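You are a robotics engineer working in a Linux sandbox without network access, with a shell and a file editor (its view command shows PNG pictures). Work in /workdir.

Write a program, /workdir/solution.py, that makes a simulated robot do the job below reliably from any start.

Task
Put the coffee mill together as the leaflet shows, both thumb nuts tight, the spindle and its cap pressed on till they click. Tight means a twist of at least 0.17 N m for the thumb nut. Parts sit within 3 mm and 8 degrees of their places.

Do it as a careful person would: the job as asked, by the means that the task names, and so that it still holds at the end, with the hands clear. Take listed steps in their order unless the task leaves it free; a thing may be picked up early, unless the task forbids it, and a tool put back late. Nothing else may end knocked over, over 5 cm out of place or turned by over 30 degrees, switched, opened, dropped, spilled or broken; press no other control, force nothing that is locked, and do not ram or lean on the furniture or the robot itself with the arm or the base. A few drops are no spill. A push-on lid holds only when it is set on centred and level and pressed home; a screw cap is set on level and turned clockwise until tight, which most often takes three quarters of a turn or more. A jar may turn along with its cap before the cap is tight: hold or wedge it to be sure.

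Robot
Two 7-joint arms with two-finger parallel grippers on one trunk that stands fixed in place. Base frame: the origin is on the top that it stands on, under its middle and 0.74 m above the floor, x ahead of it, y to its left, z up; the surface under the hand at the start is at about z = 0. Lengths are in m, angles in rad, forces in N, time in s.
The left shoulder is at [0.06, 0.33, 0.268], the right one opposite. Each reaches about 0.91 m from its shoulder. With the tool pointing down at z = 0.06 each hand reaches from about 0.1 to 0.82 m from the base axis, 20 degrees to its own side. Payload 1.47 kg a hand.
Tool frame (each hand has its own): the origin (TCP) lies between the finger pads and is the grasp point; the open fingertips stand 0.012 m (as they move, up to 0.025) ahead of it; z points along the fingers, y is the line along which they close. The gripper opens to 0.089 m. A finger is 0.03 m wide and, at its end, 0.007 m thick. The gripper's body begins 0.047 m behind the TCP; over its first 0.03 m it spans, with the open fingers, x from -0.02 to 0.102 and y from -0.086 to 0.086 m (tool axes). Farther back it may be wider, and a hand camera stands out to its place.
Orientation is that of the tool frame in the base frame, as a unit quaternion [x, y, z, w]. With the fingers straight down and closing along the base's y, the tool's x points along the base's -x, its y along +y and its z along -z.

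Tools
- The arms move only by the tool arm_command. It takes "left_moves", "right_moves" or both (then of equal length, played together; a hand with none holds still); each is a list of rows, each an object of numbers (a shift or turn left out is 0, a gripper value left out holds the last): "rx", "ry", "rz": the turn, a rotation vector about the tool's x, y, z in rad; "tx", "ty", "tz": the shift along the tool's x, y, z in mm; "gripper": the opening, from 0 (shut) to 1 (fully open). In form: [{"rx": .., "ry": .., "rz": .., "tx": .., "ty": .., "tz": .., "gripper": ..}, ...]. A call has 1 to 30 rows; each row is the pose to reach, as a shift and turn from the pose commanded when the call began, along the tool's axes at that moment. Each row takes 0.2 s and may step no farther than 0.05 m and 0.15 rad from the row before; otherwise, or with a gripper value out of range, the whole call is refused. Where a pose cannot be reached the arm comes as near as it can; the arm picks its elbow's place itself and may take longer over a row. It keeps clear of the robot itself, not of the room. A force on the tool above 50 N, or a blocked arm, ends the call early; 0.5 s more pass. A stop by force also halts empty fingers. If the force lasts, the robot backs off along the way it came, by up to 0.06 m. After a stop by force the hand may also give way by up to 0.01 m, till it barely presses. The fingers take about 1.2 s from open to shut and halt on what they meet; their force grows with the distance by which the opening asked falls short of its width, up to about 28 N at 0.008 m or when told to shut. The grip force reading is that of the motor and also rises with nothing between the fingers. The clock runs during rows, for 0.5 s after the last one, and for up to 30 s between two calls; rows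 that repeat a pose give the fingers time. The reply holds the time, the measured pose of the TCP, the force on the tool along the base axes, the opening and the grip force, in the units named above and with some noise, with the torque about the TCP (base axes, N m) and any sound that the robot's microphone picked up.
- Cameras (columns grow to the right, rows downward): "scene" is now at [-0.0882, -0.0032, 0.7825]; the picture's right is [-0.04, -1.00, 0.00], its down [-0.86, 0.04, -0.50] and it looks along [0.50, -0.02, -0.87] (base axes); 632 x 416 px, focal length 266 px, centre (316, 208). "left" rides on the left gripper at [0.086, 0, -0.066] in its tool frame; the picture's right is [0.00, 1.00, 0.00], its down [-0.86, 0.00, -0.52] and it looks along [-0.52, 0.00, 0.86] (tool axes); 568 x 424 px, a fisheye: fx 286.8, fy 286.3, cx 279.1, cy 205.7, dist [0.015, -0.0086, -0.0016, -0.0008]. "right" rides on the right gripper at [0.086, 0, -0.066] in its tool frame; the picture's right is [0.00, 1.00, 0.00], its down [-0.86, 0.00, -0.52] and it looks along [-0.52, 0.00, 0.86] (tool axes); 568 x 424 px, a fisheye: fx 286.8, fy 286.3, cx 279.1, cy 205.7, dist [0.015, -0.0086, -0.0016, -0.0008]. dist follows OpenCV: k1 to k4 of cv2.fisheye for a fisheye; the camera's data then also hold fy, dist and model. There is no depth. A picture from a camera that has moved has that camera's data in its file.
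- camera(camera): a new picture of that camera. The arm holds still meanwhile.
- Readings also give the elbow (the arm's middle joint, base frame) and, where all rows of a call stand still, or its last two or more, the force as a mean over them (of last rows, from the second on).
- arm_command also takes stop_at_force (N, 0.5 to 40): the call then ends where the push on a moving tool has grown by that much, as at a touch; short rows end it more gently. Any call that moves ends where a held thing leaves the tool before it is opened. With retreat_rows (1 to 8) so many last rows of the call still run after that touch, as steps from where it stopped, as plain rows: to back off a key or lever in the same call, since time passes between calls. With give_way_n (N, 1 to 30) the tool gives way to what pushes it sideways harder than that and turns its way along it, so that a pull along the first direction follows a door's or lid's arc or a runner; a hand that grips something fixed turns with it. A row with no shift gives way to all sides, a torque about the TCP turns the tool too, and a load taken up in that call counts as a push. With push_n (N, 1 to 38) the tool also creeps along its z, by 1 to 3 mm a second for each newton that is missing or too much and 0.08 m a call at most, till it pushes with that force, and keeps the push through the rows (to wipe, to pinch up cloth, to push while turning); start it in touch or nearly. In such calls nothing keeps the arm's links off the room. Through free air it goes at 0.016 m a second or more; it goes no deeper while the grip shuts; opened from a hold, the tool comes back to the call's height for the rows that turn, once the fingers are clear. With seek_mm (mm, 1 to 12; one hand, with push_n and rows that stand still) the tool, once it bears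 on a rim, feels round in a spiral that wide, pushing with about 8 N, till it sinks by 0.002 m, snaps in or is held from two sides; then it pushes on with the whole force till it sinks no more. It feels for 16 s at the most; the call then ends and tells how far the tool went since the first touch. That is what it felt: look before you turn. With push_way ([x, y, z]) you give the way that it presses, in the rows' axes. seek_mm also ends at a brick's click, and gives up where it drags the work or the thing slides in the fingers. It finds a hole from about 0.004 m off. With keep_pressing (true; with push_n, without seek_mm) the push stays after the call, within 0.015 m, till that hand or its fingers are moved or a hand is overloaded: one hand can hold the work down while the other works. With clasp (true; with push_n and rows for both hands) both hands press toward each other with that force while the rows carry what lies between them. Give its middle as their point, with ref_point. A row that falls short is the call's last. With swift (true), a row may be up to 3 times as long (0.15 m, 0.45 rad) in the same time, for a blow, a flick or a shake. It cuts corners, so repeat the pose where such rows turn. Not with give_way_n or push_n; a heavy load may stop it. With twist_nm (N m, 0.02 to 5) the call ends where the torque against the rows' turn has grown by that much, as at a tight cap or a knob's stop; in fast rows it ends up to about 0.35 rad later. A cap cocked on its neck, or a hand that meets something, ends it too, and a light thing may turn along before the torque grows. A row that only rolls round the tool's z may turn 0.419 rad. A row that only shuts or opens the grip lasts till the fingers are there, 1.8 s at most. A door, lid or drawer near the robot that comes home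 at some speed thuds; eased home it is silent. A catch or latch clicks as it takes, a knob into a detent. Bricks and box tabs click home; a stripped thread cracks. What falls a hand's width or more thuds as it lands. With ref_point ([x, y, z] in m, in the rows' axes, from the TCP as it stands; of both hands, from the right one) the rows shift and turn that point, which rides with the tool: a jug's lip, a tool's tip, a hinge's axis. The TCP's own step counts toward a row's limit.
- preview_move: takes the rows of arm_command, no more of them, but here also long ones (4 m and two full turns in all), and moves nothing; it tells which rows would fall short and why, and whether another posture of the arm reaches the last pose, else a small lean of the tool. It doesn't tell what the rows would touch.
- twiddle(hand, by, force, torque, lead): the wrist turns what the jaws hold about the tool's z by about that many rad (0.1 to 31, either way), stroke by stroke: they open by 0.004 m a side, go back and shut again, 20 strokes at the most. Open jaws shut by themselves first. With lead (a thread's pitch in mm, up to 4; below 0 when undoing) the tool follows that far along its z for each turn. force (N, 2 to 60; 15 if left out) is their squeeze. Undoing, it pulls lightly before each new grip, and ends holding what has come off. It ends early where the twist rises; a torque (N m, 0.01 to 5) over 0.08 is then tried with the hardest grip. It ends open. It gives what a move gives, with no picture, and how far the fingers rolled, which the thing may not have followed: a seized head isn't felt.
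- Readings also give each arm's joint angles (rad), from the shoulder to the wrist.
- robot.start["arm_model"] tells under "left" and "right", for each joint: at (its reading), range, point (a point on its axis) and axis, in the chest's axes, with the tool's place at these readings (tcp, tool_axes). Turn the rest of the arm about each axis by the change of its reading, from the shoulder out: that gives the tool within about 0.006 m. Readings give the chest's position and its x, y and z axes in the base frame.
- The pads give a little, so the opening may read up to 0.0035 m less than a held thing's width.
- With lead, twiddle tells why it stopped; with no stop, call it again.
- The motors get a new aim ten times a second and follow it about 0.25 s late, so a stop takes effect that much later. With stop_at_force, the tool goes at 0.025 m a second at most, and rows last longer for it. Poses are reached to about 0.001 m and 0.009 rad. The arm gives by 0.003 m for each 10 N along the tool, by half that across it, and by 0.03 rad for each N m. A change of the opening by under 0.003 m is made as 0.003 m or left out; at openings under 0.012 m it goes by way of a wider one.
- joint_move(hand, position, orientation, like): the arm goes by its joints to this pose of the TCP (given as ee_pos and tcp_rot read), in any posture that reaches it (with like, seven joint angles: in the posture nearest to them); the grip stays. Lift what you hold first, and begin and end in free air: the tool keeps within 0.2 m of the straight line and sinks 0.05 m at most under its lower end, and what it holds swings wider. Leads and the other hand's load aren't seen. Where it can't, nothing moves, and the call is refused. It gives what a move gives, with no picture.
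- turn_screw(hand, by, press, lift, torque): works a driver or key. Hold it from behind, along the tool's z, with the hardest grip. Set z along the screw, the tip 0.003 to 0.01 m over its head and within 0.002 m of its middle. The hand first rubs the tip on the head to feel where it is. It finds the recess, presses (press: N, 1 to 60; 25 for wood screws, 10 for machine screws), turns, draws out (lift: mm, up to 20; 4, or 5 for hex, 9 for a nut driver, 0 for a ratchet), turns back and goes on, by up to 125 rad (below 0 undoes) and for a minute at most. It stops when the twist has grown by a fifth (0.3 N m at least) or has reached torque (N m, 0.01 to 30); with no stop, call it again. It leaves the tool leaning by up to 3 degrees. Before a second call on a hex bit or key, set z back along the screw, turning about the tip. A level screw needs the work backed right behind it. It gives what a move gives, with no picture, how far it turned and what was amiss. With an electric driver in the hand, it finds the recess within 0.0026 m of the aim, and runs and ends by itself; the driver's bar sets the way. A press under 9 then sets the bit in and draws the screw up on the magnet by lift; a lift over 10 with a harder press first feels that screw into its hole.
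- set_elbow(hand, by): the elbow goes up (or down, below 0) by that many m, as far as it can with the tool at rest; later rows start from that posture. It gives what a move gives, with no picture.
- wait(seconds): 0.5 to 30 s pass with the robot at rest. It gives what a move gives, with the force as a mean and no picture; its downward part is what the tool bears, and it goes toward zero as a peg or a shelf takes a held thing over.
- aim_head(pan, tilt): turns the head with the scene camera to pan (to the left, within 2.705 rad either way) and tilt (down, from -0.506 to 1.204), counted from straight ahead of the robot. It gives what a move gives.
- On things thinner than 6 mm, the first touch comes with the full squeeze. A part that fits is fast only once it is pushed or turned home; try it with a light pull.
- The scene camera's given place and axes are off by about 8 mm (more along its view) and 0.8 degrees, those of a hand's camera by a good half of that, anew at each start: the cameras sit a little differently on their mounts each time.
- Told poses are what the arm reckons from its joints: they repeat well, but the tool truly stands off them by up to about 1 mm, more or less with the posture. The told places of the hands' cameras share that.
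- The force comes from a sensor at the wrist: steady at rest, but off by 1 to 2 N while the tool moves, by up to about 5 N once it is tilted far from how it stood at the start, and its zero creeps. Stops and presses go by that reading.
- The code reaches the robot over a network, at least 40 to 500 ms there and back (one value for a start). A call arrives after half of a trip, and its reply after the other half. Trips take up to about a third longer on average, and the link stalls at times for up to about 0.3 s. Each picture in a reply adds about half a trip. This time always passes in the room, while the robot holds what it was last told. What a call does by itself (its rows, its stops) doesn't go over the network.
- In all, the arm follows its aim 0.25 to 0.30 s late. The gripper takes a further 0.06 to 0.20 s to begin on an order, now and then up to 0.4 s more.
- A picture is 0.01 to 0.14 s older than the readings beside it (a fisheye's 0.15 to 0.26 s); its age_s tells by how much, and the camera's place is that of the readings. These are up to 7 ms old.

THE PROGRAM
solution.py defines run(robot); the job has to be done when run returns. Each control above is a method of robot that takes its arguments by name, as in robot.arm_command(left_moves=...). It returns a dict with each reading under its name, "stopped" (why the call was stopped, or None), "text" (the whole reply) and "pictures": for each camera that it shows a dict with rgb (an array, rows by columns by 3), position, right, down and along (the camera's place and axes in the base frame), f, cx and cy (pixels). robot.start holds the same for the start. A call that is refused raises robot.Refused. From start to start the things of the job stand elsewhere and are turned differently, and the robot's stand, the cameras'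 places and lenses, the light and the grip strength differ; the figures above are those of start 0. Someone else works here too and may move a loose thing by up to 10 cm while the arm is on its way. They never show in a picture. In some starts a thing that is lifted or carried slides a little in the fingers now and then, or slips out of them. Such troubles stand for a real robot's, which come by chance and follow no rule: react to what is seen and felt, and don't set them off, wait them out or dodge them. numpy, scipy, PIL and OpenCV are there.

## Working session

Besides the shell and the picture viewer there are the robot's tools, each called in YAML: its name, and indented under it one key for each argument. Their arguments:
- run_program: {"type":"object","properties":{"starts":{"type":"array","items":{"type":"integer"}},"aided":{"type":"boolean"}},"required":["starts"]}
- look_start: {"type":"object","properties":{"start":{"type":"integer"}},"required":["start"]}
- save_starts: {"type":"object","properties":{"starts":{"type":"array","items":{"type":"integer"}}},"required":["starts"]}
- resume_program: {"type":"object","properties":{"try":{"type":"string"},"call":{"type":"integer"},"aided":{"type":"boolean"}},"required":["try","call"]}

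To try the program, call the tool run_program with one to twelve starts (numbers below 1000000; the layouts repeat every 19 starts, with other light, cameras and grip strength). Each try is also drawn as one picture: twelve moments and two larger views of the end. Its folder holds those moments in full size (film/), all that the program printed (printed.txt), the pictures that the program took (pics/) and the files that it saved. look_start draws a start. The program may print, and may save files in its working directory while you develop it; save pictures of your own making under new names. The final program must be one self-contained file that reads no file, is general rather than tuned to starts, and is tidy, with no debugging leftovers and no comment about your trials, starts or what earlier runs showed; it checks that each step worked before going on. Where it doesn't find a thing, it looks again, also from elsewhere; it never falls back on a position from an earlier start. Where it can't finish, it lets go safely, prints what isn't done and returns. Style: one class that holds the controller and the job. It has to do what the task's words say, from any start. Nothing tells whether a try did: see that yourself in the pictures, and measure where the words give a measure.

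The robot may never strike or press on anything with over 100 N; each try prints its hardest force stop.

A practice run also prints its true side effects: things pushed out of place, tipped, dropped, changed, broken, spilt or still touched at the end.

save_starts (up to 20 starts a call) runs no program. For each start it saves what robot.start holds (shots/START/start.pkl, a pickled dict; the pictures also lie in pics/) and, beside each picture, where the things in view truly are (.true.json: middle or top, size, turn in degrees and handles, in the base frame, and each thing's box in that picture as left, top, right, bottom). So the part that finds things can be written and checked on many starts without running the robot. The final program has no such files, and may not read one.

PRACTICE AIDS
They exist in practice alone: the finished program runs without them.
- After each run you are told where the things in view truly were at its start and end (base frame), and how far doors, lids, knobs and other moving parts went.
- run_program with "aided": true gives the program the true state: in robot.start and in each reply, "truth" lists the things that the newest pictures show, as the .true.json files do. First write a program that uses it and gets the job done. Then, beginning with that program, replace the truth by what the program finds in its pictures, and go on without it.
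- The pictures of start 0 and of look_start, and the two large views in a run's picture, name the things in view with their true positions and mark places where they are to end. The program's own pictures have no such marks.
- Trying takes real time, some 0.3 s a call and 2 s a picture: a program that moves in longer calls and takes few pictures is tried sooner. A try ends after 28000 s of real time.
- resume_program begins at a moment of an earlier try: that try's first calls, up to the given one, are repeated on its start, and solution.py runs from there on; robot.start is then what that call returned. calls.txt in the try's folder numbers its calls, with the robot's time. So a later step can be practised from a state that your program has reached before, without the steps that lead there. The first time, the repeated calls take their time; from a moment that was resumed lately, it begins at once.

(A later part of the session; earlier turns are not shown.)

```bash
cd /workdir && ls && wc -l src/*.py && cat solution.py && cat devrun.py && cat lib.py
```

```text
__pycache__
camlib.py
dev.py
dev_full.py
devrun.py
dimfit.py
gfit.py
joined.py
layouts.pkl
lib.py
mklay.py
pics
runs
shots
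solution.py
src
start0
sv.py
t_b2.py
t_board.py
t_c.py
t_cal.py
t_cal2.py
t_case.py
t_col.py
t_cov.py
t_det.py
t_dims.py
t_dims2.py
t_grip.py
t_h.py
t_ik.py
t_leaf.py
t_map.py
t_mast.py
t_open.py
t_p.py
t_park.py
t_plan.py
t_r.py
t_ring.py
t_scene.py
t_st.py
t_v.py
t_wall.py
tl.py
v
   97 src/a_head.py
  120 src/b_shapes.py
   90 src/c_parts.py
  160 src/d_vision.py
   65 src/d_zcolour.py
  106 src/e_arm.py
   92 src/f_space.py
   31 src/f_zgrips.py
  264 src/g_motion.py
  121 src/h_find.py
  178 src/i_parts.py
   77 src/j_search.py
  143 src/k_handle.py
  354 src/l_work.py
 1898 total
import os; os.environ['OPENBLAS_NUM_THREADS']='1'
import sys; sys.path.insert(0,'/workdir')
from devrun import *
import contextlib
RESUME=None
STOP=None
def run(robot):
    rec=Rec(robot); m=MillAssembler(rec); t0=time.process_time(); s=start_no(); last='all done'
    with contextlib.redirect_stdout(rec.log):
      try:
        if RESUME: restore(m,'/workdir/runs/'+RESUME)
        else:
            rec.tag='survey'; m.survey()
        for name in STEPS:
            if name not in m.built:
                checkpoint(m,rec,name); rec.tag=name
                if name==STOP: break
                m.do_step(name)
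        for h in HANDS: m.park(h)
      except Exception as e: print(traceback.format_exc()); last=f'FAILED at {rec.tag}: {e!r}'
    print(last,'cpu',round(time.process_time()-t0))
    rec.log.flush(); rec.save()
from lib import *
import traceback
class Rec:
    """wraps a robot: logs calls, keeps pictures with the readings"""
    def __init__(s,robot): s._r=robot; s.start=robot.start; s.Refused=robot.Refused; s.last=robot.start; s.shots=[]; s.n=0; s.truth={}; s.log=open('log.txt','w'); s.tag=''; s._t(robot.start)
    def _t(s,r):
        if r.get('truth'): s.latest=r['truth']
    def __getattr__(s,name):
        def f(**k):
            try: r=getattr(s._r,name)(**k)
            except s.Refused as e:
                print('REFUSED',name,str(e)[:200],file=s.log,flush=True); raise
            s.n+=1; s._t(r)
            if 'left_ee_pos' in r: s.last=r
            h=k.get('hand') or k.get('camera') or ('left' if 'left_moves' in k else 'right' if 'right_moves' in k else None)
            if name=='camera':
                p=dict(r['pictures'][k['camera']]); p.update(hand=k['camera'],now={a:b for a,b in s.last.items() if a not in('pictures','text','truth')},truth=r.get('truth'),n=s.n,tag=s.tag)
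                s.shots.append(p); print(s.n,'camera',h,'shot',len(s.shots)-1,file=s.log,flush=True)
            elif name!='wait' and h:
                ex=[l for l in r['text'].split('\n') if not l.startswith(('left_','right_','chest','head','time_s','right joints','left joints'))]
                opt={a:b for a,b in k.items() if not a.endswith('_moves') and a not in('hand','position','orientation','like')}
                if h+'_moves' in k: opt['rows']=len(k[h+'_moves']); opt['last']={a:round(b,2) for a,b in k[h+'_moves'][-1].items() if abs(b)>.005 or a=='gripper'}
                if 'left_ee_pos' in r: print(s.n,f"t={r['time_s']}",name,h,opt,'p',np.round(np.array(r[h+'_ee_pos'])*1000,1).tolist(),'F',r[h+'_ft_force'],'M',r[h+'_moment'],'o',round(r[h+'_opening']*1000,1),'g',r[h+'_gripper_force'],' '.join(ex)[:400],file=s.log,flush=True)
                else: print(s.n,name,h,r['text'][:300],file=s.log,flush=True)
            return r
        return f
    def save(s):
        for p in s.shots: p['png']=cv2.imencode('.png',p.pop('rgb'))[1]
        pickle.dump(s.shots,open('shots.pkl','wb'))
def load_shots(path):
    S=pickle.load(open(path+'/shots.pkl','rb'))
    for p in S:
        if 'png' in p: p['rgb']=cv2.imdecode(p['png'],1)
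    return S
def shot_view(p,mount=None):
    h=p['hand']; v=make_view(p,h)
    if h=='scene': v.camera=v.told; return v
    n=p['now']; v.tool=pose(1000*np.array(n[h+'_ee_pos']),Rotation.from_quat(n[h+'_tcp_rot']).as_matrix())
    v.camera=v.tool@(MOUNT if mount is None else mount[h]); v.blinds=placed(gripper(round(1000*n[h+'_opening'])),v.tool); del v.blinds[1:5]
    return v
class Fake:
    class Refused(Exception): pass
    def __init__(s,st): s.start=st
LAY=pickle.load(open('/workdir/layouts.pkl','rb'))
def lay(s,name): return [t for t in LAY[s%19] if NAMES.get(t['name'],t['name'])==name]
def truth_part(t):
    n=NAMES[t['name']]
    return Record(kind=n,pose=truth_pose(t),tilt=t['tilt'],views=[])
def truth_world(m,s):
    L=LAY[s%19]
    m.loose=[truth_part(t) for t in L if t['name'] in NAMES and 'case' not in t['name']]
    g=lambda k:[p for p in m.loose if p.kind==k][0].pose
    R=turn(EZ*heading_of(g('bridge')[:3,0])); A=pose(g('bridge')[:3,3]*[1,1,0]-R@[-45,80,0],R)
    a=heading_of(g('spindle')[:3,3]-g('washer')[:3,3])-np.arctan2(150,85); R=turn(EZ*a); B=pose(g('spindle')[:3,3]*[1,1,0]-R@[80,80,0],R)
    m.fixtures+=[moved(part_body('crank board'),A),moved(part_body('burr board'),B)]; m.unseen=[]; m.boards=[A,B]
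def checkpoint(m,rec,name):
    st={k:v for k,v in vars(m).items() if k not in('robot','now')}
    st['loose']=[Record(**{**vars(p),'views':[],'sure':p.sure and p.level}) for p in m.loose]
    pickle.dump(st,open(f'state_{name.replace(" ","_")}.pkl','wb')); print('--- checkpoint',name,'after call',rec.n,'t',m.now['time_s'],file=rec.log,flush=True)
def restore(m,path): vars(m).update(pickle.load(open(path,'rb')))
def start_no():
    import os,re; return int(re.search(r'start(\d+)',os.getcwd()).group(1))
def fix_opening(m,s):
    if m.case[:3,0]@truth_pose(lay(s,'case')[0])[:3,0]<0: m.case=m.case@spin(EZ*np.pi)
import glob as _g, os as _o, linecache as _l
_src='\n\n'.join(open(_f).read().rstrip('\n')+'\n' for _f in sorted(_g.glob('/workdir/src/[a-y]_*.py')))
_name='/workdir/joined.py'
if not _o.path.exists(_name) or open(_name).read()!=_src: open(_name,'w').write(_src)
exec(compile(_src, _name, 'exec'), globals())
import pickle, json, time
NAMES={'coffee mill case':'case','grounds box':'drawer','cone burr':'cone','ring burr':'ring','burr spring':'spring','thrust washer':'washer','copper hopper':'hopper','bridge bar':'bridge','grind collar':'collar','crank arm':'crank','crank grip':'grip','mill spindle':'spindle','thumb nut':'nut','spindle cap':'cap'}
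def truth_pose(t):
    n=NAMES[t['name']]; R=turn(EZ*(t['yaw']+90*(n=='drawer'))*DEG)
    return pose(1000*np.array(t['centre'])-R@SHAPES[n].middle,R)
def crop(view,t,half,n=400,gain=1.4,things=(),raw=None):
    t=np.array(t,float); e=view.camera[:3,3]; a=unit(t-e)
    r=np.cross(a,EZ) if abs(a[2])<0.97 else -view.camera[:3,0]; r=unit(r-a*(r@a)); dn=np.cross(a,r)
    g=(np.arange(n)+.5)/n*2*half-half
    im=cv2.remap(view.rgb,project(view,t+g[None,:,None]*r+g[:,None,None]*dn).astype(np.float32),None,cv2.INTER_CUBIC)
    im=np.ascontiguousarray((255*np.clip(im/255.*gain,0,1)**0.8).astype(np.uint8))
    for k,(th,T) in enumerate(things):
        Y=traces(view,th,T).points-e; Y=Y*(((t-e)@a)/(Y@a))[:,None]+e-t
        for u,v in zip((Y@r+half)/(2*half)*n-.5,(Y@dn+half)/(2*half)*n-.5):
            cv2.circle(im,(int(u*8),int(v*8)),8,[(255,0,255),(0,255,0),(0,255,255)][k%3],-1,cv2.LINE_AA,3)
    return im
def save(name,ims,cols):
    h,w=ims[0].shape[:2]; rows=-(-len(ims)//cols); M=np.zeros((rows*h,cols*w,3),np.uint8)
    for i,im in enumerate(ims): M[i//cols*h:i//cols*h+h,i%cols*w:i%cols*w+w]=im
    cv2.imwrite(name,M[...,::-1])
np.set_printoptions(precision=2,suppress=True,linewidth=170)
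```

```bash
cd /workdir && cat src/a_head.py src/b_shapes.py src/c_parts.py
```

```text
import itertools
from functools import lru_cache
from types import SimpleNamespace as Record

import cv2
import numpy as np
from scipy import ndimage, optimize, spatial
from scipy.spatial.transform import Rotation

EX, EY, EZ = np.eye(3)
DEG = np.pi / 180


# ---------------------------------------------------------------- rigid motions

def pose(at=(0, 0, 0), axes=None):
    T = np.eye(4)
    T[:3, 3] = at
    if axes is not None:
        T[:3, :3] = axes
    return T


def turn(vector):
    return Rotation.from_rotvec(np.asarray(vector, float)).as_matrix()


def turn_of(R):
    return Rotation.from_matrix(R[:3, :3]).as_rotvec()


def spin(vector):
    return pose(axes=turn(vector))


def shifted(T, by):
    return pose(by) @ T


def nudged(T, step):
    """T shifted by step[:3] and turned by step[3:], both along its own axes."""
    return T @ pose(step[:3], turn(step[3:]))


def inverse(T):
    return pose(-T[:3, :3].T @ T[:3, 3], T[:3, :3].T)


def step_between(A, B):
    D = inverse(A) @ B
    return np.r_[D[:3, 3], turn_of(D)]


def apply(T, points):
    return np.asarray(points, float) @ T[:3, :3].T + T[:3, 3]


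def length(v):
    return np.sqrt(np.sum(np.square(v), -1))


def unit(v):
    v = np.asarray(v, float)
    return v / (length(v)[..., None] + 1e-12)


def level_way(heading):
    return np.array([np.cos(heading), np.sin(heading), 0.0])


def heading_of(v):
    return np.arctan2(v[1], v[0])


def angle_between(a, b):
    return np.arccos(np.clip(unit(a) @ unit(b), -1, 1))


def swing(a, b):
    """The least turn that takes direction a to direction b."""
    axis = np.cross(a, b)
    if length(axis) < 1e-9:
        axis = np.cross(a, EX if abs(unit(a)[0]) < 0.9 else EY)
    return turn(unit(axis) * angle_between(a, b))


def upright(T, height=0.0):
    """The level pose at this height that is most like T."""
    return pose((T[0, 3], T[1, 3], height), turn(EZ * heading_of(T[:3, 0])))


def tool_axes(heading, lean=0.0):
    """Fingers down, the camera's side toward heading; lean tips the wrist toward that side."""
    x = level_way(heading)
    return np.c_[x, np.cross(-EZ, x), -EZ] @ turn(-lean * EY)


# ---------------------------------------------------------------- shapes

def block(x, y, z, stuff):
    low, high = np.array([x, y, z], float).T
    return Record(round=False, frame=pose((low + high) / 2), half=(high - low) / 2, stuff=stuff,
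                  holes=[])


def tube(z, radius, stuff, bore=0.0, frame=np.eye(4)):
    """A cylinder or, with two radii, a cone along the frame's z."""
    radii = np.broadcast_to(np.array(radius, float), 2)
    return Record(round=True, frame=frame @ pose((0, 0, np.mean(z))), radii=radii, stuff=stuff,
                  half=np.array([radii.max(), radii.max(), (z[1] - z[0]) / 2]),
                  holes=[(0.0, bore)] if bore else [])


def drilled(solid, *holes):
    solid.holes = list(holes)
    return solid


def depth_in(solid, points):
    """Roughly the distance of points from a solid's surface, above zero inside."""
    x, y, z = np.moveaxis((points - solid.frame[:3, 3]) @ solid.frame[:3, :3], -1, 0)
    depth = solid.half[2] - np.abs(z)
    if solid.round:
        share = np.clip(z / (2 * solid.half[2]) + 0.5, 0, 1)
        radius = solid.radii[0] + share * (solid.radii[1] - solid.radii[0])
        depth = np.minimum(depth, radius - np.sqrt(x * x + y * y))
    else:
        depth = np.minimum(depth, np.minimum(solid.half[0] - np.abs(x), solid.half[1] - np.abs(y)))
    for at, bore in solid.holes:
        depth = np.minimum(depth, np.sqrt((x - at) ** 2 + y * y) - bore)
    return depth


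def depth_in_any(solids, points):
    return np.max([depth_in(s, points) for s in solids], axis=0)


def placed(solids, T):
    return [Record(**{**vars(s), "frame": T @ s.frame}) for s in solids]


def hidden(solids, points, eye):
    """Which points the solids hide from the eye."""
    ways = unit(eye - points)
    out = np.zeros(len(points), bool)
    for s in solids:
        start = (points - s.frame[:3, 3]) @ s.frame[:3, :3]
        rate = ways @ s.frame[:3, :3] + 1e-9
        a, b = (-s.half - start) / rate, (s.half - start) / rate
        enter = np.maximum(np.minimum(a, b).max(1), 0.6)
        leave = np.minimum(np.maximum(a, b).min(1), length(eye - points))
        k = np.flatnonzero((leave > enter) & ~out)
        if len(k):
            along = enter[k, None] + (leave - enter)[k, None] * np.linspace(0.02, 0.98, 16)
            probes = points[k, None] + along[..., None] * ways[k, None]
            out[k] = (depth_in(s, probes) > 0.12).any(1)
    return out


def creases(solid, gap):
    """Points along a solid's edges, with their tangents."""
    rims = [(at, bore, side) for at, bore in solid.holes for side in (-1, 1)]
    if solid.round:
        rims += [(0, solid.radii[0], -1), (0, solid.radii[1], 1)]
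    for at, radius, side in rims:
        a = np.linspace(0, 2 * np.pi, max(16, int(2 * np.pi * radius / gap)), endpoint=False)
        yield (np.c_[at + radius * np.cos(a), radius * np.sin(a), 0 * a + side * solid.half[2]],
               np.c_[-np.sin(a), np.cos(a), 0 * a])
    if not solid.round:
        for axis, u, v in itertools.product(range(3), (-1, 1), (-1, 1)):
            n = max(1, int(2 * solid.half[axis] / gap))
            points = np.roll(np.c_[(np.arange(n) + 0.5) * 2 / n - 1, [u] * n, [v] * n], axis, 1)
            yield points * solid.half, np.tile(np.eye(3)[axis], (n, 1))


def flanks(solid, eye, gap):
    """Points along the two lines where a round solid's side turns away from the eye."""
    x, y, z = apply(inverse(solid.frame), eye)
    slope = (solid.radii[1] - solid.radii[0]) / (2 * solid.half[2])
    cosine = (solid.radii.mean() + slope * z) / (np.hypot(x, y) + 1e-9)
    n = int(2 * solid.half[2] / gap + 0.5)
    if abs(cosine) < 0.98 and n:
        h = ((np.arange(n) + 0.5) * 2 / n - 1) * solid.half[2]
        for side in (-1, 1):
            out = level_way(np.arctan2(y, x) + side * np.arccos(cosine))
            yield (np.outer(solid.radii.mean() + slope * h, out) + np.outer(h, EZ),
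                   np.tile(unit(slope * out + EZ), (n, 1)))


def gathered(solids, curves):
    found = [(apply(s.frame, p), t @ s.frame[:3, :3].T) for s in solids for p, t in curves(s)]
    if not found:
        return np.zeros((0, 3)), np.zeros((0, 3))
    return np.concatenate([p for p, _ in found]), np.concatenate([t for _, t in found])


def shape(*solids, gap=1.5):
    """A rigid thing made of solids, with the edges where its surface truly bends."""
    points, tangents = gathered(solids, lambda s: creases(s, gap))
    u = unit(np.cross(tangents, [0.31, 0.53, 0.79]))
    v = np.cross(tangents, u)
    a = np.linspace(0, 2 * np.pi, 24, endpoint=False)[:, None, None]
    filled = (depth_in_any(solids, points + 0.25 * (np.cos(a) * u + np.sin(a) * v)) > 0).mean(0)
    keep = (filled < 0.43) | ((filled > 0.62) & (filled < 0.9))
    return Record(solids=solids, gap=gap, points=points[keep], tangents=tangents[keep],
                  round=all(s.round for s in solids),
                  middle=(points.min(0) + points.max(0)) / 2, hull=points)


def outline(thing, eye):
    """The edges of a thing that an eye, given in the thing's frame, can see."""
    side, along = gathered([s for s in thing.solids if s.round], lambda s: flanks(s, eye, thing.gap))
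    points, tangents = np.r_[thing.points, side], np.r_[thing.tangents, along]
    seen = ~hidden(thing.solids, points, eye)
    return points[seen], tangents[seen]


# ---------------------------------------------------------------- the mill and what lies around it

POST = 44.0
BOARD = block((-125, 125), (-110, 110), (0, 8), "blue")
KNOB = pose((0, 0, 17.5)) @ spin(-EY * np.pi / 2)

# The case's x runs from post to post and its drawer opens toward -y. Each part's z points up as it
# is to sit, from its underside.
SHAPES = {
    "case": shape(
        block((-64.7, 64.7), (-64.7, 64.7), (5, 11), "green"),
        block((-52.3, -29.6), (-51.5, 51.5), (11, 53.8), "green"),
        block((29.6, 52.3), (-51.5, 51.5), (11, 53.8), "green"),
        block((-29.6, 29.6), (40, 51.5), (11, 53.8), "green"),
        block((-55.75, 55.75), (-55.75, 55.75), (53.8, 60.2), "green"),
        tube((60.2, 71.4), 30.7, "dark", bore=24.9),
        tube((60.2, 71.4), 8.65, "dark", bore=4.2),
        *[tube((60.2, 142.9), 2.6, "steel", frame=pose((x, 0, 0))) for x in (-POST, POST)], gap=3),
    "drawer": shape(
        block((-19, 67), (-28, 28), (0, 3.5), "wood"),
        block((-19, 67), (-28, -24.7), (3.5, 36.5), "wood"),
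        block((-19, 67), (24.7, 28), (3.5, 36.5), "wood"),
        block((63.7, 67), (-24.7, 24.7), (3.5, 36.5), "wood"),
        block((-19, -15.7), (-24.7, 24.7), (3.5, 36.5), "wood"),
        block((-24, -19), (-29, 29), (0, 38), "brown"),
        tube((24, 32.5), 3.4, "brass", frame=KNOB), tube((32.5, 41.5), 7.3, "brass", frame=KNOB), gap=3),
    "spindle": shape(tube((0, 109.5), 3.8, "steel"), gap=2),
    "cone": shape(tube((0, 14.7), (15, 9.3), "dark", bore=4.6), tube((14.7, 23.8), 9.2, "dark", bore=4.6)),
    "ring": shape(tube((0, 23.8), 23.8, "steel", bore=18.7), gap=2),
    "spring": shape(tube((0, 22), 6.9, "steel", bore=4.9)),
    "washer": shape(tube((0, 3.6), 11.8, "brass", bore=4.8)),
    "hopper": shape(tube((0, 14), 30.1, "copper", bore=24.6), tube((14, 50), 30.1, "copper", bore=28.3), gap=2.5),
    "bridge": shape(drilled(block((-56.3, 56.3), (-12, 12), (0, 6.8), "green"),
                            (-POST, 3.7), (0, 4.6), (POST, 3.7)), gap=2),
    "nut": shape(tube((0, 4), 6.5, "brass", bore=3.4), tube((4, 14), 12.1, "brass", bore=3.4)),
    "collar": shape(tube((0, 17.6), 14.9, "dark", bore=4.6)),
    "crank": shape(tube((0, 11.8), 9.9, "steel", bore=4.4), block((8, 82.6), (-5, 5), (3, 5.5), "steel"),
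                   tube((5.5, 25), 2.7, "steel", frame=pose((76, 0, 0))), gap=2),
    "cap": shape(tube((0, 10.6), 8.55, "brass", bore=4), tube((10.6, 13.2), 6.5, "brass"),
                 tube((13.2, 16.8), (8.55, 5.5), "brass")),
    "grip": shape(tube((0, 12), (9.5, 8.4), "brown", bore=3.3), tube((12, 23.3), (8.4, 12.25), "brown"),
                  tube((23.3, 30.2), 12.25, "brown"), tube((30.2, 35), (12.25, 7), "brown")),
    "board": shape(BOARD, gap=4),
    "burr board": shape(
        BOARD, tube((8, 33.5), 13, "blue", bore=4.6, frame=pose((80, 80, 0))),
        tube((8, 18), 3.5, "blue", frame=pose((-5, 5, 0))), tube((8, 19.5), 3.5, "blue", frame=pose((-5, -70, 0))),
        tube((8, 16), 7, "blue", frame=pose((-5, -70, 0))), gap=4),
    "crank board": shape(
        BOARD, *[block((x - 2.7, x + 2.7), (y - 15, y + 15), (8, 16), "blue")
                 for x, y in ((-67, 80), (-23, 80), (-84, -70), (-22, -70))],
        tube((8, 20), 2.4, "blue", frame=pose((85, -69, 0))), gap=4),
    "table": shape(block((-403, 403), (-603, 603), (-1, 0), "wood"), gap=20),
    "leaflet": shape(*placed([block((0, 1), (-210, 210), (0, 302), "paper")], spin(EY * 29.3 * DEG)), gap=10),
}

# The parts that come on a stand of their own, with their places on each board.
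STANDS = {"burr board": {"spindle": (80, 80, 8), "spring": (-5, 5, 8), "washer": (-5, -70, 16)},
          "crank board": {"bridge": (-45, 80, 16)}}

# The leaflet's steps in order: where each part is to sit on the case, and the height of its underside
# when it first meets what it goes over or into.
STEPS = {name: Record(kind=name.split()[-1], pose=pose(at, turn(EZ * angle * DEG)), entry=entry)
         for name, at, angle, entry in (
             ("drawer", (0, -33, 12), 90, 12), ("spindle", (0, 0, 60), 0, 72), ("cone", (0, 0, 72), 0, 170),
             ("ring", (0, 0, 60.3), 0, 170), ("spring", (0, 0, 96), 0, 170), ("washer", (0, 0, 117.6), 0, 170),
             ("hopper", (0, 0, 72), 0, 170), ("bridge", (0, 0, 122.3), 0, 170),
             ("first nut", (-POST, 0, 135.2), 0, 143), ("second nut", (POST, 0, 135.2), 0, 143),
             ("collar", (0, 0, 129.4), 0, 170), ("crank", (0, 0, 147.3), 0, 170), ("cap", (0, 0, 160.3), 0, 170),
             ("grip", (76, 0, 152.8), 0, 172.3))}
HALF_OUT = 41.0
GRIP_SEAT = inverse(STEPS["crank"].pose) @ STEPS["grip"].pose

# The posts' thread: its pitch, the turns from its start down to the bridge, and the twist to tighten to.
PITCH, THREAD_TURNS, TIGHT = 1.0, 6.0, 0.25

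# Where each part is held: its width between the fingers, and the heights that have this width.
WAISTS = {"drawer": (56.3, 8, 36), "spindle": (8, 52, 100), "cone": (18.4, 18, 23.8), "ring": (47.6, 0, 23.8),
          "spring": (14, 0, 22), "washer": (23.6, 0, 3.6), "hopper": (60.2, 0, 50), "bridge": (24, 0, 6.8),
          "nut": (24.2, 4, 14), "collar": (29.8, 0, 17.6), "crank": (19.8, 0, 11.8), "cap": (17.1, 0, 13),
          "grip": (24.5, 22, 31)}


def middle_of(part):
    return apply(part.pose, SHAPES[part.kind].middle)


def odd_tilts(kind):
    """The tilts besides upright at which a part may be found."""
    return {"drawer": (10, -10), "crank": (180, 90, -90), "bridge": (90,), "spindle": (90,), "spring": (30, 90),
            "washer": (20,), "hopper": (12, 90, 180), "ring": (18, 90)}.get(kind, (24, 48, 90, 180))
```

```bash
cd /workdir && cat src/d_vision.py src/d_zcolour.py src/e_arm.py
```

```text
# ---------------------------------------------------------------- pictures

def make_view(picture, hand):
    """A picture with its lens, its told place and its field of edge directions."""
    rgb = picture["rgb"].astype(np.float32)
    smooth = cv2.GaussianBlur(rgb, (0, 0), 0.7)
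    tone = np.log(smooth + 14)
    gx = cv2.Scharr(tone, -1, 1, 0) / 32
    gy = cv2.Scharr(tone, -1, 0, 1) / 32
    xx, yy, xy = (gx * gx).mean(2), (gy * gy).mean(2), (gx * gy).mean(2)
    floor = 0.022 ** 2 + 2 * np.median(xx + yy)
    axes = Rotation.from_matrix(np.c_[picture["right"], picture["down"], picture["along"]])
    return Record(hand=hand, rgb=smooth, floor=floor,
                  fields={0: np.dstack([xx - yy, 2 * xy]) / (xx + yy + floor)[..., None]},
                  told=pose(1000 * np.asarray(picture["position"]), axes.as_matrix()),
                  focal=np.array([picture["f"], picture.get("fy", picture["f"])]),
                  centre=np.array([picture["cx"], picture["cy"]]), dist=picture.get("dist"),
                  blinds=[])


def recamera(view, error):
    return Record(**{**vars(view), "camera": view.camera @ error})


def project(view, points):
    c = (points - view.camera[:3, 3]) @ view.camera[:3, :3]
    radius = np.hypot(c[..., 0], c[..., 1]) + 1e-9
    angle = np.arctan2(radius, c[..., 2])
    if view.dist is None:
        spread = np.tan(np.minimum(angle, 1.4))
    else:
        spread = angle * np.polyval([*view.dist[::-1], 1], np.minimum(angle, 1.4) ** 2)
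    return c[..., :2] * (spread / radius)[..., None] * view.focal + view.centre


def in_picture(view, pixels, margin=4):
    size = np.array(view.rgb.shape[1::-1])
    inside = np.all((pixels > margin) & (pixels < size - 1 - margin), -1)
    return inside if view.dist is None else inside & (length(pixels - view.centre) < 290)


def sample(image, pixels):
    """The image's values at pixels, given as rows of rows."""
    return cv2.remap(image, pixels.astype(np.float32), None, cv2.INTER_LINEAR,
                     borderMode=cv2.BORDER_REPLICATE)


def traces(view, thing, T, others=()):
    """The thing's edges in a view: points, pixels, normals, and how the pixels move with the points."""
    eye = view.camera[:3, 3]
    points, tangents = outline(thing, apply(inverse(T), eye))
    points, tangents = apply(T, points), tangents @ T[:3, :3].T
    pixels = project(view, points)
    keep = in_picture(view, pixels) & ~hidden([*view.blinds, *others], points, eye)
    keep &= length(np.cross(tangents, unit(points - eye))) > 0.25
    points, tangents, pixels = points[keep], tangents[keep], pixels[keep]
    rates = (project(view, points[:, None] + 0.05 * np.eye(3)) - pixels[:, None]) / 0.05
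    along = np.einsum("nk,nkd->nd", tangents, rates)
    normals = unit(along[:, ::-1] * [1, -1])
    return Record(points=points, pixels=pixels, normals=normals, rates=rates,
                  across=np.einsum("nkd,nd->nk", rates, normals))


def grid(reach, step):
    """Level shifts that cover a square or, with two reaches, an oblong."""
    x, y = (np.arange(-int(r / step), int(r / step) + 1) * step for r in np.broadcast_to(reach, 2))
    return np.stack(np.meshgrid(x, y, [0.0]), -1).reshape(-1, 3)


def project_shifted(view, points, shifts):
    """The pixels of points for each shift; for a small thing, from how its middle's surroundings move."""
    middle = points.mean(0)
    if len(shifts) < 20 or length(points - middle).max() > 70:
        return project(view, points + shifts[:, None])
    probes = middle + np.r_[np.zeros((1, 3)), np.eye(3)]
    moves = project(view, probes + shifts[:, None]) - project(view, probes)
    return project(view, points) + moves[:, :1] + (points - middle) @ (moves[:, 1:] - moves[:, :1])


def agreement(view, thing, T, shifts, blur=0.0):
    """How well the thing's edges lie along those in the view, for each shift of its pose."""
    trace = traces(view, thing, T)
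    if len(trace.points) < 8:
        return np.zeros(len(shifts))
    if blur not in view.fields:
        view.fields[blur] = cv2.GaussianBlur(view.fields[0], (0, 0), blur)
    x, y = trace.normals.T
    found = sample(view.fields[blur], project_shifted(view, trace.points, shifts))
    return (found[..., 0] @ (x * x - y * y) + found[..., 1] @ (2 * x * y)) / len(x)


def best_match(views, thing, poses, shifts, blur):
    """The shifted pose, of all those given, that agrees best with the views."""
    scores = np.array([sum(agreement(v, thing, T, shifts, blur) for v in views) for T in poses]) / len(views)
    i, k = np.unravel_index(np.argmax(scores), scores.shape)
    return Record(pose=shifted(poses[i], shifts[k]), score=scores[i, k])


def edge_peaks(view, trace, reach):
    """For each traced point, the offsets along its normal at which edges lie, and their strengths."""
    steps = np.arange(-reach - 1.5, reach + 1.6, 0.5)
    normals = trace.normals[:, None]
    lines = trace.pixels[:, None] + steps[:, None] * normals
    sideways = normals[..., ::-1] * [1, -1]
    colour = sum(sample(view.rgb, lines + k * sideways) for k in (-1.2, 0, 1.2)) / 3
    change = colour[:, 2:] - colour[:, :-2]
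    size = length(change)
    before, here, after = size[:, :-2], size[:, 1:-1], size[:, 2:]
    offsets = steps[2:-2] + np.clip(0.25 * (after - before) / (2 * here - before - after + 1e-6), -0.3, 0.3)
    contrast = np.mean((change / (colour[:, 1:-1] + 14))[:, 1:-1] ** 2, -1)
    strength = contrast / (contrast + view.floor) * ((here >= before) & (here > after))
    best = np.argsort(-strength, 1)[:, :5]
    return np.take_along_axis(offsets, best, 1), np.take_along_axis(strength, best, 1) ** 2


def sliding(by, turning=1e-4):
    """The slack of a thing that can only slide and turn on a level top."""
    return [by, by, 0.01, 1e-4, 1e-4, turning]


def fit(views, thing, T, slack, reach=(6, 3, 2), others=(), prior=None, lens=None):
    """Moves a thing till its edges lie on those in the views.

    slack is how far it may stray from prior (or T): three lengths and three angles along its
    own axes. With lens, a like set of six, the common error of the views' cameras is found too.
    """
    prior = T if prior is None else prior
    stiffness = 1 / np.square(np.r_[slack, [1e-6] * 6 if lens is None else lens])
    error, support, count = np.eye(4), 0.0, 0
    for span in reach:
        rows, offsets, strengths = [], [], []
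        for view in views:
            view = recamera(view, error)
            trace = traces(view, thing, T, others)
            if len(trace.points):
                pulls = [(trace.across @ F[:3, :3], apply(inverse(F), trace.points)) for F in (T, view.camera)]
                own, eye = (np.c_[a, np.cross(p, a)] for a, p in pulls)
                rows.append(np.c_[own, -eye])
                peaks = edge_peaks(view, trace, span)
                offsets.append(peaks[0])
                strengths.append(peaks[1])
        if not rows:
            return Record(pose=T, support=0.0, count=0, error=error, spread=np.array(slack, float))
        J, offsets, strengths = map(np.concatenate, (rows, offsets, strengths))
        strayed = np.r_[step_between(prior, T), step_between(np.eye(4), error)]
        step = np.zeros(12)
        for width in np.geomspace(0.6 * span, max(0.2 * span, 0.55), 8):
            misses = offsets - (J @ step)[:, None]
            odds = strengths * np.exp(-0.5 * (misses / width) ** 2)
            weights = odds / (odds.sum(1, keepdims=True) + 0.15)
            trust = weights.sum(1) / (3 * width) ** 2
            H = (J.T * trust) @ J + np.diag(stiffness)
            pull = J.T @ (weights * misses).sum(1) / (3 * width) ** 2
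            step += np.linalg.solve(H, pull - stiffness * (strayed + step))
        T, error = nudged(T, step[:6]), nudged(error, step[6:])
        support, count = float(odds.max(1).mean()), len(J)
    return Record(pose=T, support=support, count=count, error=error,
                  spread=np.sqrt(np.diag(np.linalg.inv(H)))[:6])


# ---------------------------------------------------------------- colours

# Each stuff's brightness, redness and blueness against the table's wood, and how widely they stray.
COLOURS = {"table": ((0, 0, 0), (0.16, 0.04, 0.06)), "shade": ((-0.3, 0, 0), (0.12, 0.03, 0.05)),
           "blue": ((-0.1, -0.47, 0.55), (0.3, 0.09, 0.11)),
           "green": ((-0.5, -0.5, 0.0), (0.35, 0.13, 0.12)), "brass": ((0, 0.04, -0.6), (0.55, 0.1, 0.22)),
           "dark": ((-0.8, -0.15, 0.2), (0.35, 0.09, 0.11)), "steel": ((0, -0.18, 0.22), (0.55, 0.06, 0.08)),
           "brown": ((-0.6, 0.07, 0.0), (0.3, 0.08, 0.12)), "copper": ((-0.8, 0.5, -0.4), (0.6, 0.2, 0.25)),
           "wood": ((-0.35, 0.1, -0.17), (0.55, 0.05, 0.09))}


def tints(rgb):
    tone = np.log(rgb + 6)
    return np.stack([tone.mean(-1), tone[..., 0] - tone[..., 1], tone[..., 2] - tone[..., 1]], -1)


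def likeness(view, stuff):
    """For each pixel, the odds that it shows this stuff rather than the table or a board."""
    if stuff not in view.fields:
        if "tints" not in view.fields:
            view.fields["tints"] = tints(view.rgb) - view.wood

        def density(name):
            mean, spread = np.float32(COLOURS[name])
            return (1 + np.square((view.fields["tints"] - mean) / spread).sum(-1) / 5) ** -4 / spread.prod()

        own = density(stuff)
        view.fields[stuff] = own / (own + 6 + sum(density(name) for name in ("table", "shade", "blue") if name != stuff))
    return view.fields[stuff]


@lru_cache(None)
def innards(kind):
    """Points inside a thing, away from its edges, by stuff."""
    points = {}
    for solid in SHAPES[kind].solids:
        drawn = apply(solid.frame, np.random.default_rng(0).uniform(-1, 1, (int(20 + solid.half.prod() ** 0.5), 3))
                      * solid.half)
        points.setdefault(solid.stuff, []).append(drawn[depth_in(solid, drawn) > 0.7])
    return {stuff: np.random.default_rng(0).permutation(np.concatenate(p))[:40] for stuff, p in points.items()}


def colour_match(view, kind, T, shifts):
    """How much of a thing, for each shift of its pose, shows its own colours."""
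    return np.mean([sample(likeness(view, stuff), project_shifted(view, apply(T, points), shifts)).mean(1)
                    for stuff, points in innards(kind).items()], 0)


def rating(views, kind, T, shifts=np.zeros((1, 3)), blur=0.0):
    """How well a part at a pose suits the views in edges and colour, for each shift of the pose."""
    return sum(agreement(v, SHAPES[kind], T, shifts, blur) + 0.3 * colour_match(v, kind, T, shifts)
               for v in views) / len(views)


def attitudes(kind, tilts):
    """Turns of a part that tip its z by each of the tilts, toward all sides."""
    found = []
    for tilt in tilts:
        if not SHAPES[kind].round:
            headings = range(0, 180 if kind == "bridge" else 360, 8)
            found += [turn(EZ * a * DEG) @ turn(EX * tilt * DEG) for a in headings]
        else:
            count = int(1 + min(length(SHAPES[kind].hull).max(), 60) * 0.8 * abs(np.sin(tilt * DEG)))
            found += [turn(EZ * a * 2 * np.pi / count) @ turn(EY * tilt * DEG) for a in range(count)]
    return found
# ---------------------------------------------------------------- the robot's own body

HANDS = ("left", "right")
SIDE = {"left": 1, "right": -1}
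UPPER_ARM, FOREARM, WRIST = np.array([[52.5, 0, 293], [-77.5, 0, 342.5], [-76, 0, 247]])
JOINT_LOW = np.array([-3.05, -2.02, -3.05, -0.05, -3.05, -1.65, -3.05])
JOINT_HIGH = np.array([3.05, 2.05, 3.05, 3.15, 3.05, 3.10, 3.05])
FLANGE = turn(EZ * np.pi)
MOUNT = pose((86.4, 0, -65.9), turn(-0.5428 * EY) @ turn(EZ * np.pi / 2))
LENS_SLACK = np.array([4, 4, 4, 0.012, 0.012, 0.012])
WIDEST = 88.7


def shoulder(hand):
    return np.array([60.0, 330.0 * SIDE[hand], 268.0])


def joint_signs(hand):
    return np.array([-SIDE[hand], 1, -SIDE[hand], 1, -SIDE[hand], 1, -SIDE[hand]])


def turns(axis, angles):
    return Rotation.from_rotvec(np.outer(angles, axis)).as_matrix()


def arm_frames(hand, joints):
    """For rows of joint angles: the tool's poses, and balls (middle, radius) that fill the arm."""
    q = np.atleast_2d(joints) * joint_signs(hand)
    upper = turns(EZ, q[:, 0]) @ turns(EY, q[:, 1]) @ turns(EZ, q[:, 2])
    fore = upper @ turns(EY, q[:, 3])
    last = fore @ turns(EZ, q[:, 4]) @ turns(EY, q[:, 5])
    start = shoulder(hand)
    elbow = start + upper @ UPPER_ARM
    wrist = elbow + fore @ FOREARM
    tools = np.tile(np.eye(4), (len(q), 1, 1))
    tools[:, :3, :3] = last @ turns(EZ, q[:, 6]) @ FLANGE
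    tools[:, :3, 3] = wrist + last @ WRIST
    balls = [(start + upper @ [0, 0, 220], 70), (elbow, 75), (elbow + fore @ [-70, 0, 70], 65),
             (elbow + fore @ [-77, 0, 160], 55), (elbow + fore @ [-77, 0, 250], 55), (wrist, 55),
             (wrist + last @ [-76, 0, -20], 50), (wrist + last @ [-76, 0, 50], 48)]
    return tools, np.stack([b for b, _ in balls], 1), np.array([r for _, r in balls])


def postures(hand, T):
    """All joint angles that put the tool at T, for the last joint in small steps."""
    q7 = np.tile(np.arange(-2.9, 2.91, 0.05), 2)
    branch = np.repeat([1, -1], len(q7) // 2)
    last = T[:3, :3] @ FLANGE.T @ turns(EZ, -q7)
    to_wrist = T[:3, 3] - last @ WRIST - shoulder(hand)
    a, b = length(UPPER_ARM), length(FOREARM)
    bend = (length(to_wrist) ** 2 - a * a - b * b) / (2 * a * b)
    q4 = np.arccos(np.clip(bend, -1, 1)) + angle_between(UPPER_ARM, FOREARM)
    elbow = turns(EY, q4)
    u1 = unit(UPPER_ARM + elbow @ FOREARM)
    u3 = np.cross(u1, EY)
    way, pin = unit(to_wrist), last[:, :, 1]
    shared = (way * pin).sum(1)
    e1 = pin - shared[:, None] * way
    swivel = -shared * (elbow[:, :, 2] * u1).sum(1) / ((elbow[:, :, 2] * u3).sum(1) * length(e1) + 1e-12)
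    psi = branch * np.arccos(np.clip(swivel, -1, 1))
    n = np.cos(psi)[:, None] * unit(e1) + np.sin(psi)[:, None] * np.cross(way, unit(e1))
    upper = np.stack([way, np.cross(n, way), n], 2) @ np.stack([u1, 0 * u1 + EY, u3], 1)
    rest = (upper @ elbow).transpose(0, 2, 1) @ last
    q = np.c_[np.arctan2(upper[:, 1, 2], upper[:, 0, 2]), np.arccos(np.clip(upper[:, 2, 2], -1, 1)),
              np.arctan2(upper[:, 2, 1], -upper[:, 2, 0]), q4, np.arctan2(-rest[:, 0, 1], rest[:, 1, 1]),
              np.arctan2(-rest[:, 2, 0], rest[:, 2, 2]), q7]
    q = q[(np.abs(bend) < 0.97) & (np.abs(swivel) < 1)]
    other = q * [1, -1, 1, 1, 1, 1, 1] - np.pi * np.sign(q) * [1, 0, 1, 0, 0, 0, 0]
    q = np.r_[q, other] * joint_signs(hand)
    return q[np.all((q > JOINT_LOW + 0.1) & (q < JOINT_HIGH - 0.1), 1)]


def rest_pose(hand, height=460):
    return pose((310, 325 * SIDE[hand], height), tool_axes(-SIDE[hand] * np.pi / 2))


@lru_cache(None)
def rest_joints(hand):
    q = postures(hand, rest_pose(hand))
    return q[np.argmin(q[:, 2] ** 2 + q[:, 4] ** 2 + (q[:, 5] < 0))]


def tip_reach(opening):
    """How far the fingertips stand ahead of the TCP."""
    return np.sqrt(55 ** 2 - (opening / 2 - 9) ** 2) - 29.9


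@lru_cache(None)
def gripper(opening):
    """The hand's solids in the tool frame, at an opening in whole millimetres."""
    tip, y = tip_reach(opening), opening / 2
    solids = [block((-21, 29), (-54, 54), (-80, -47), "hand"),
              block((-38, 38), (-52, 52), (-165, -80), "hand"),
              block((-60, -30), (-20, 20), (-126, -79), "hand"),
              block((72, 112), (-17, 17), (-104, -62), "hand"),
              block((30, 80), (-7, 7), (-130, -88), "hand")]
    knuckle = 56 + 0.36 * opening
    for s in (-1, 1):
        solids += [block((-15, 15), sorted((s * y, s * (y + 7))), (tip - 11, tip), "finger"),
                   block((-15, 15), sorted((s * y, s * (y + 13.5))), (tip - 39, tip - 10), "finger"),
                   block((-16, 16), sorted((s * (y + 4), s * (y + 20))), (tip - 66, tip - 39), "finger"),
                   block((-8, 8), sorted((s * (y + 18), s * (y + 36))), (tip - 75, tip - 48), "finger"),
                   block((-8, 8), sorted((s * (y + 30), s * (knuckle + 2))), (tip - 95, tip - 59), "finger")]
    return solids
```

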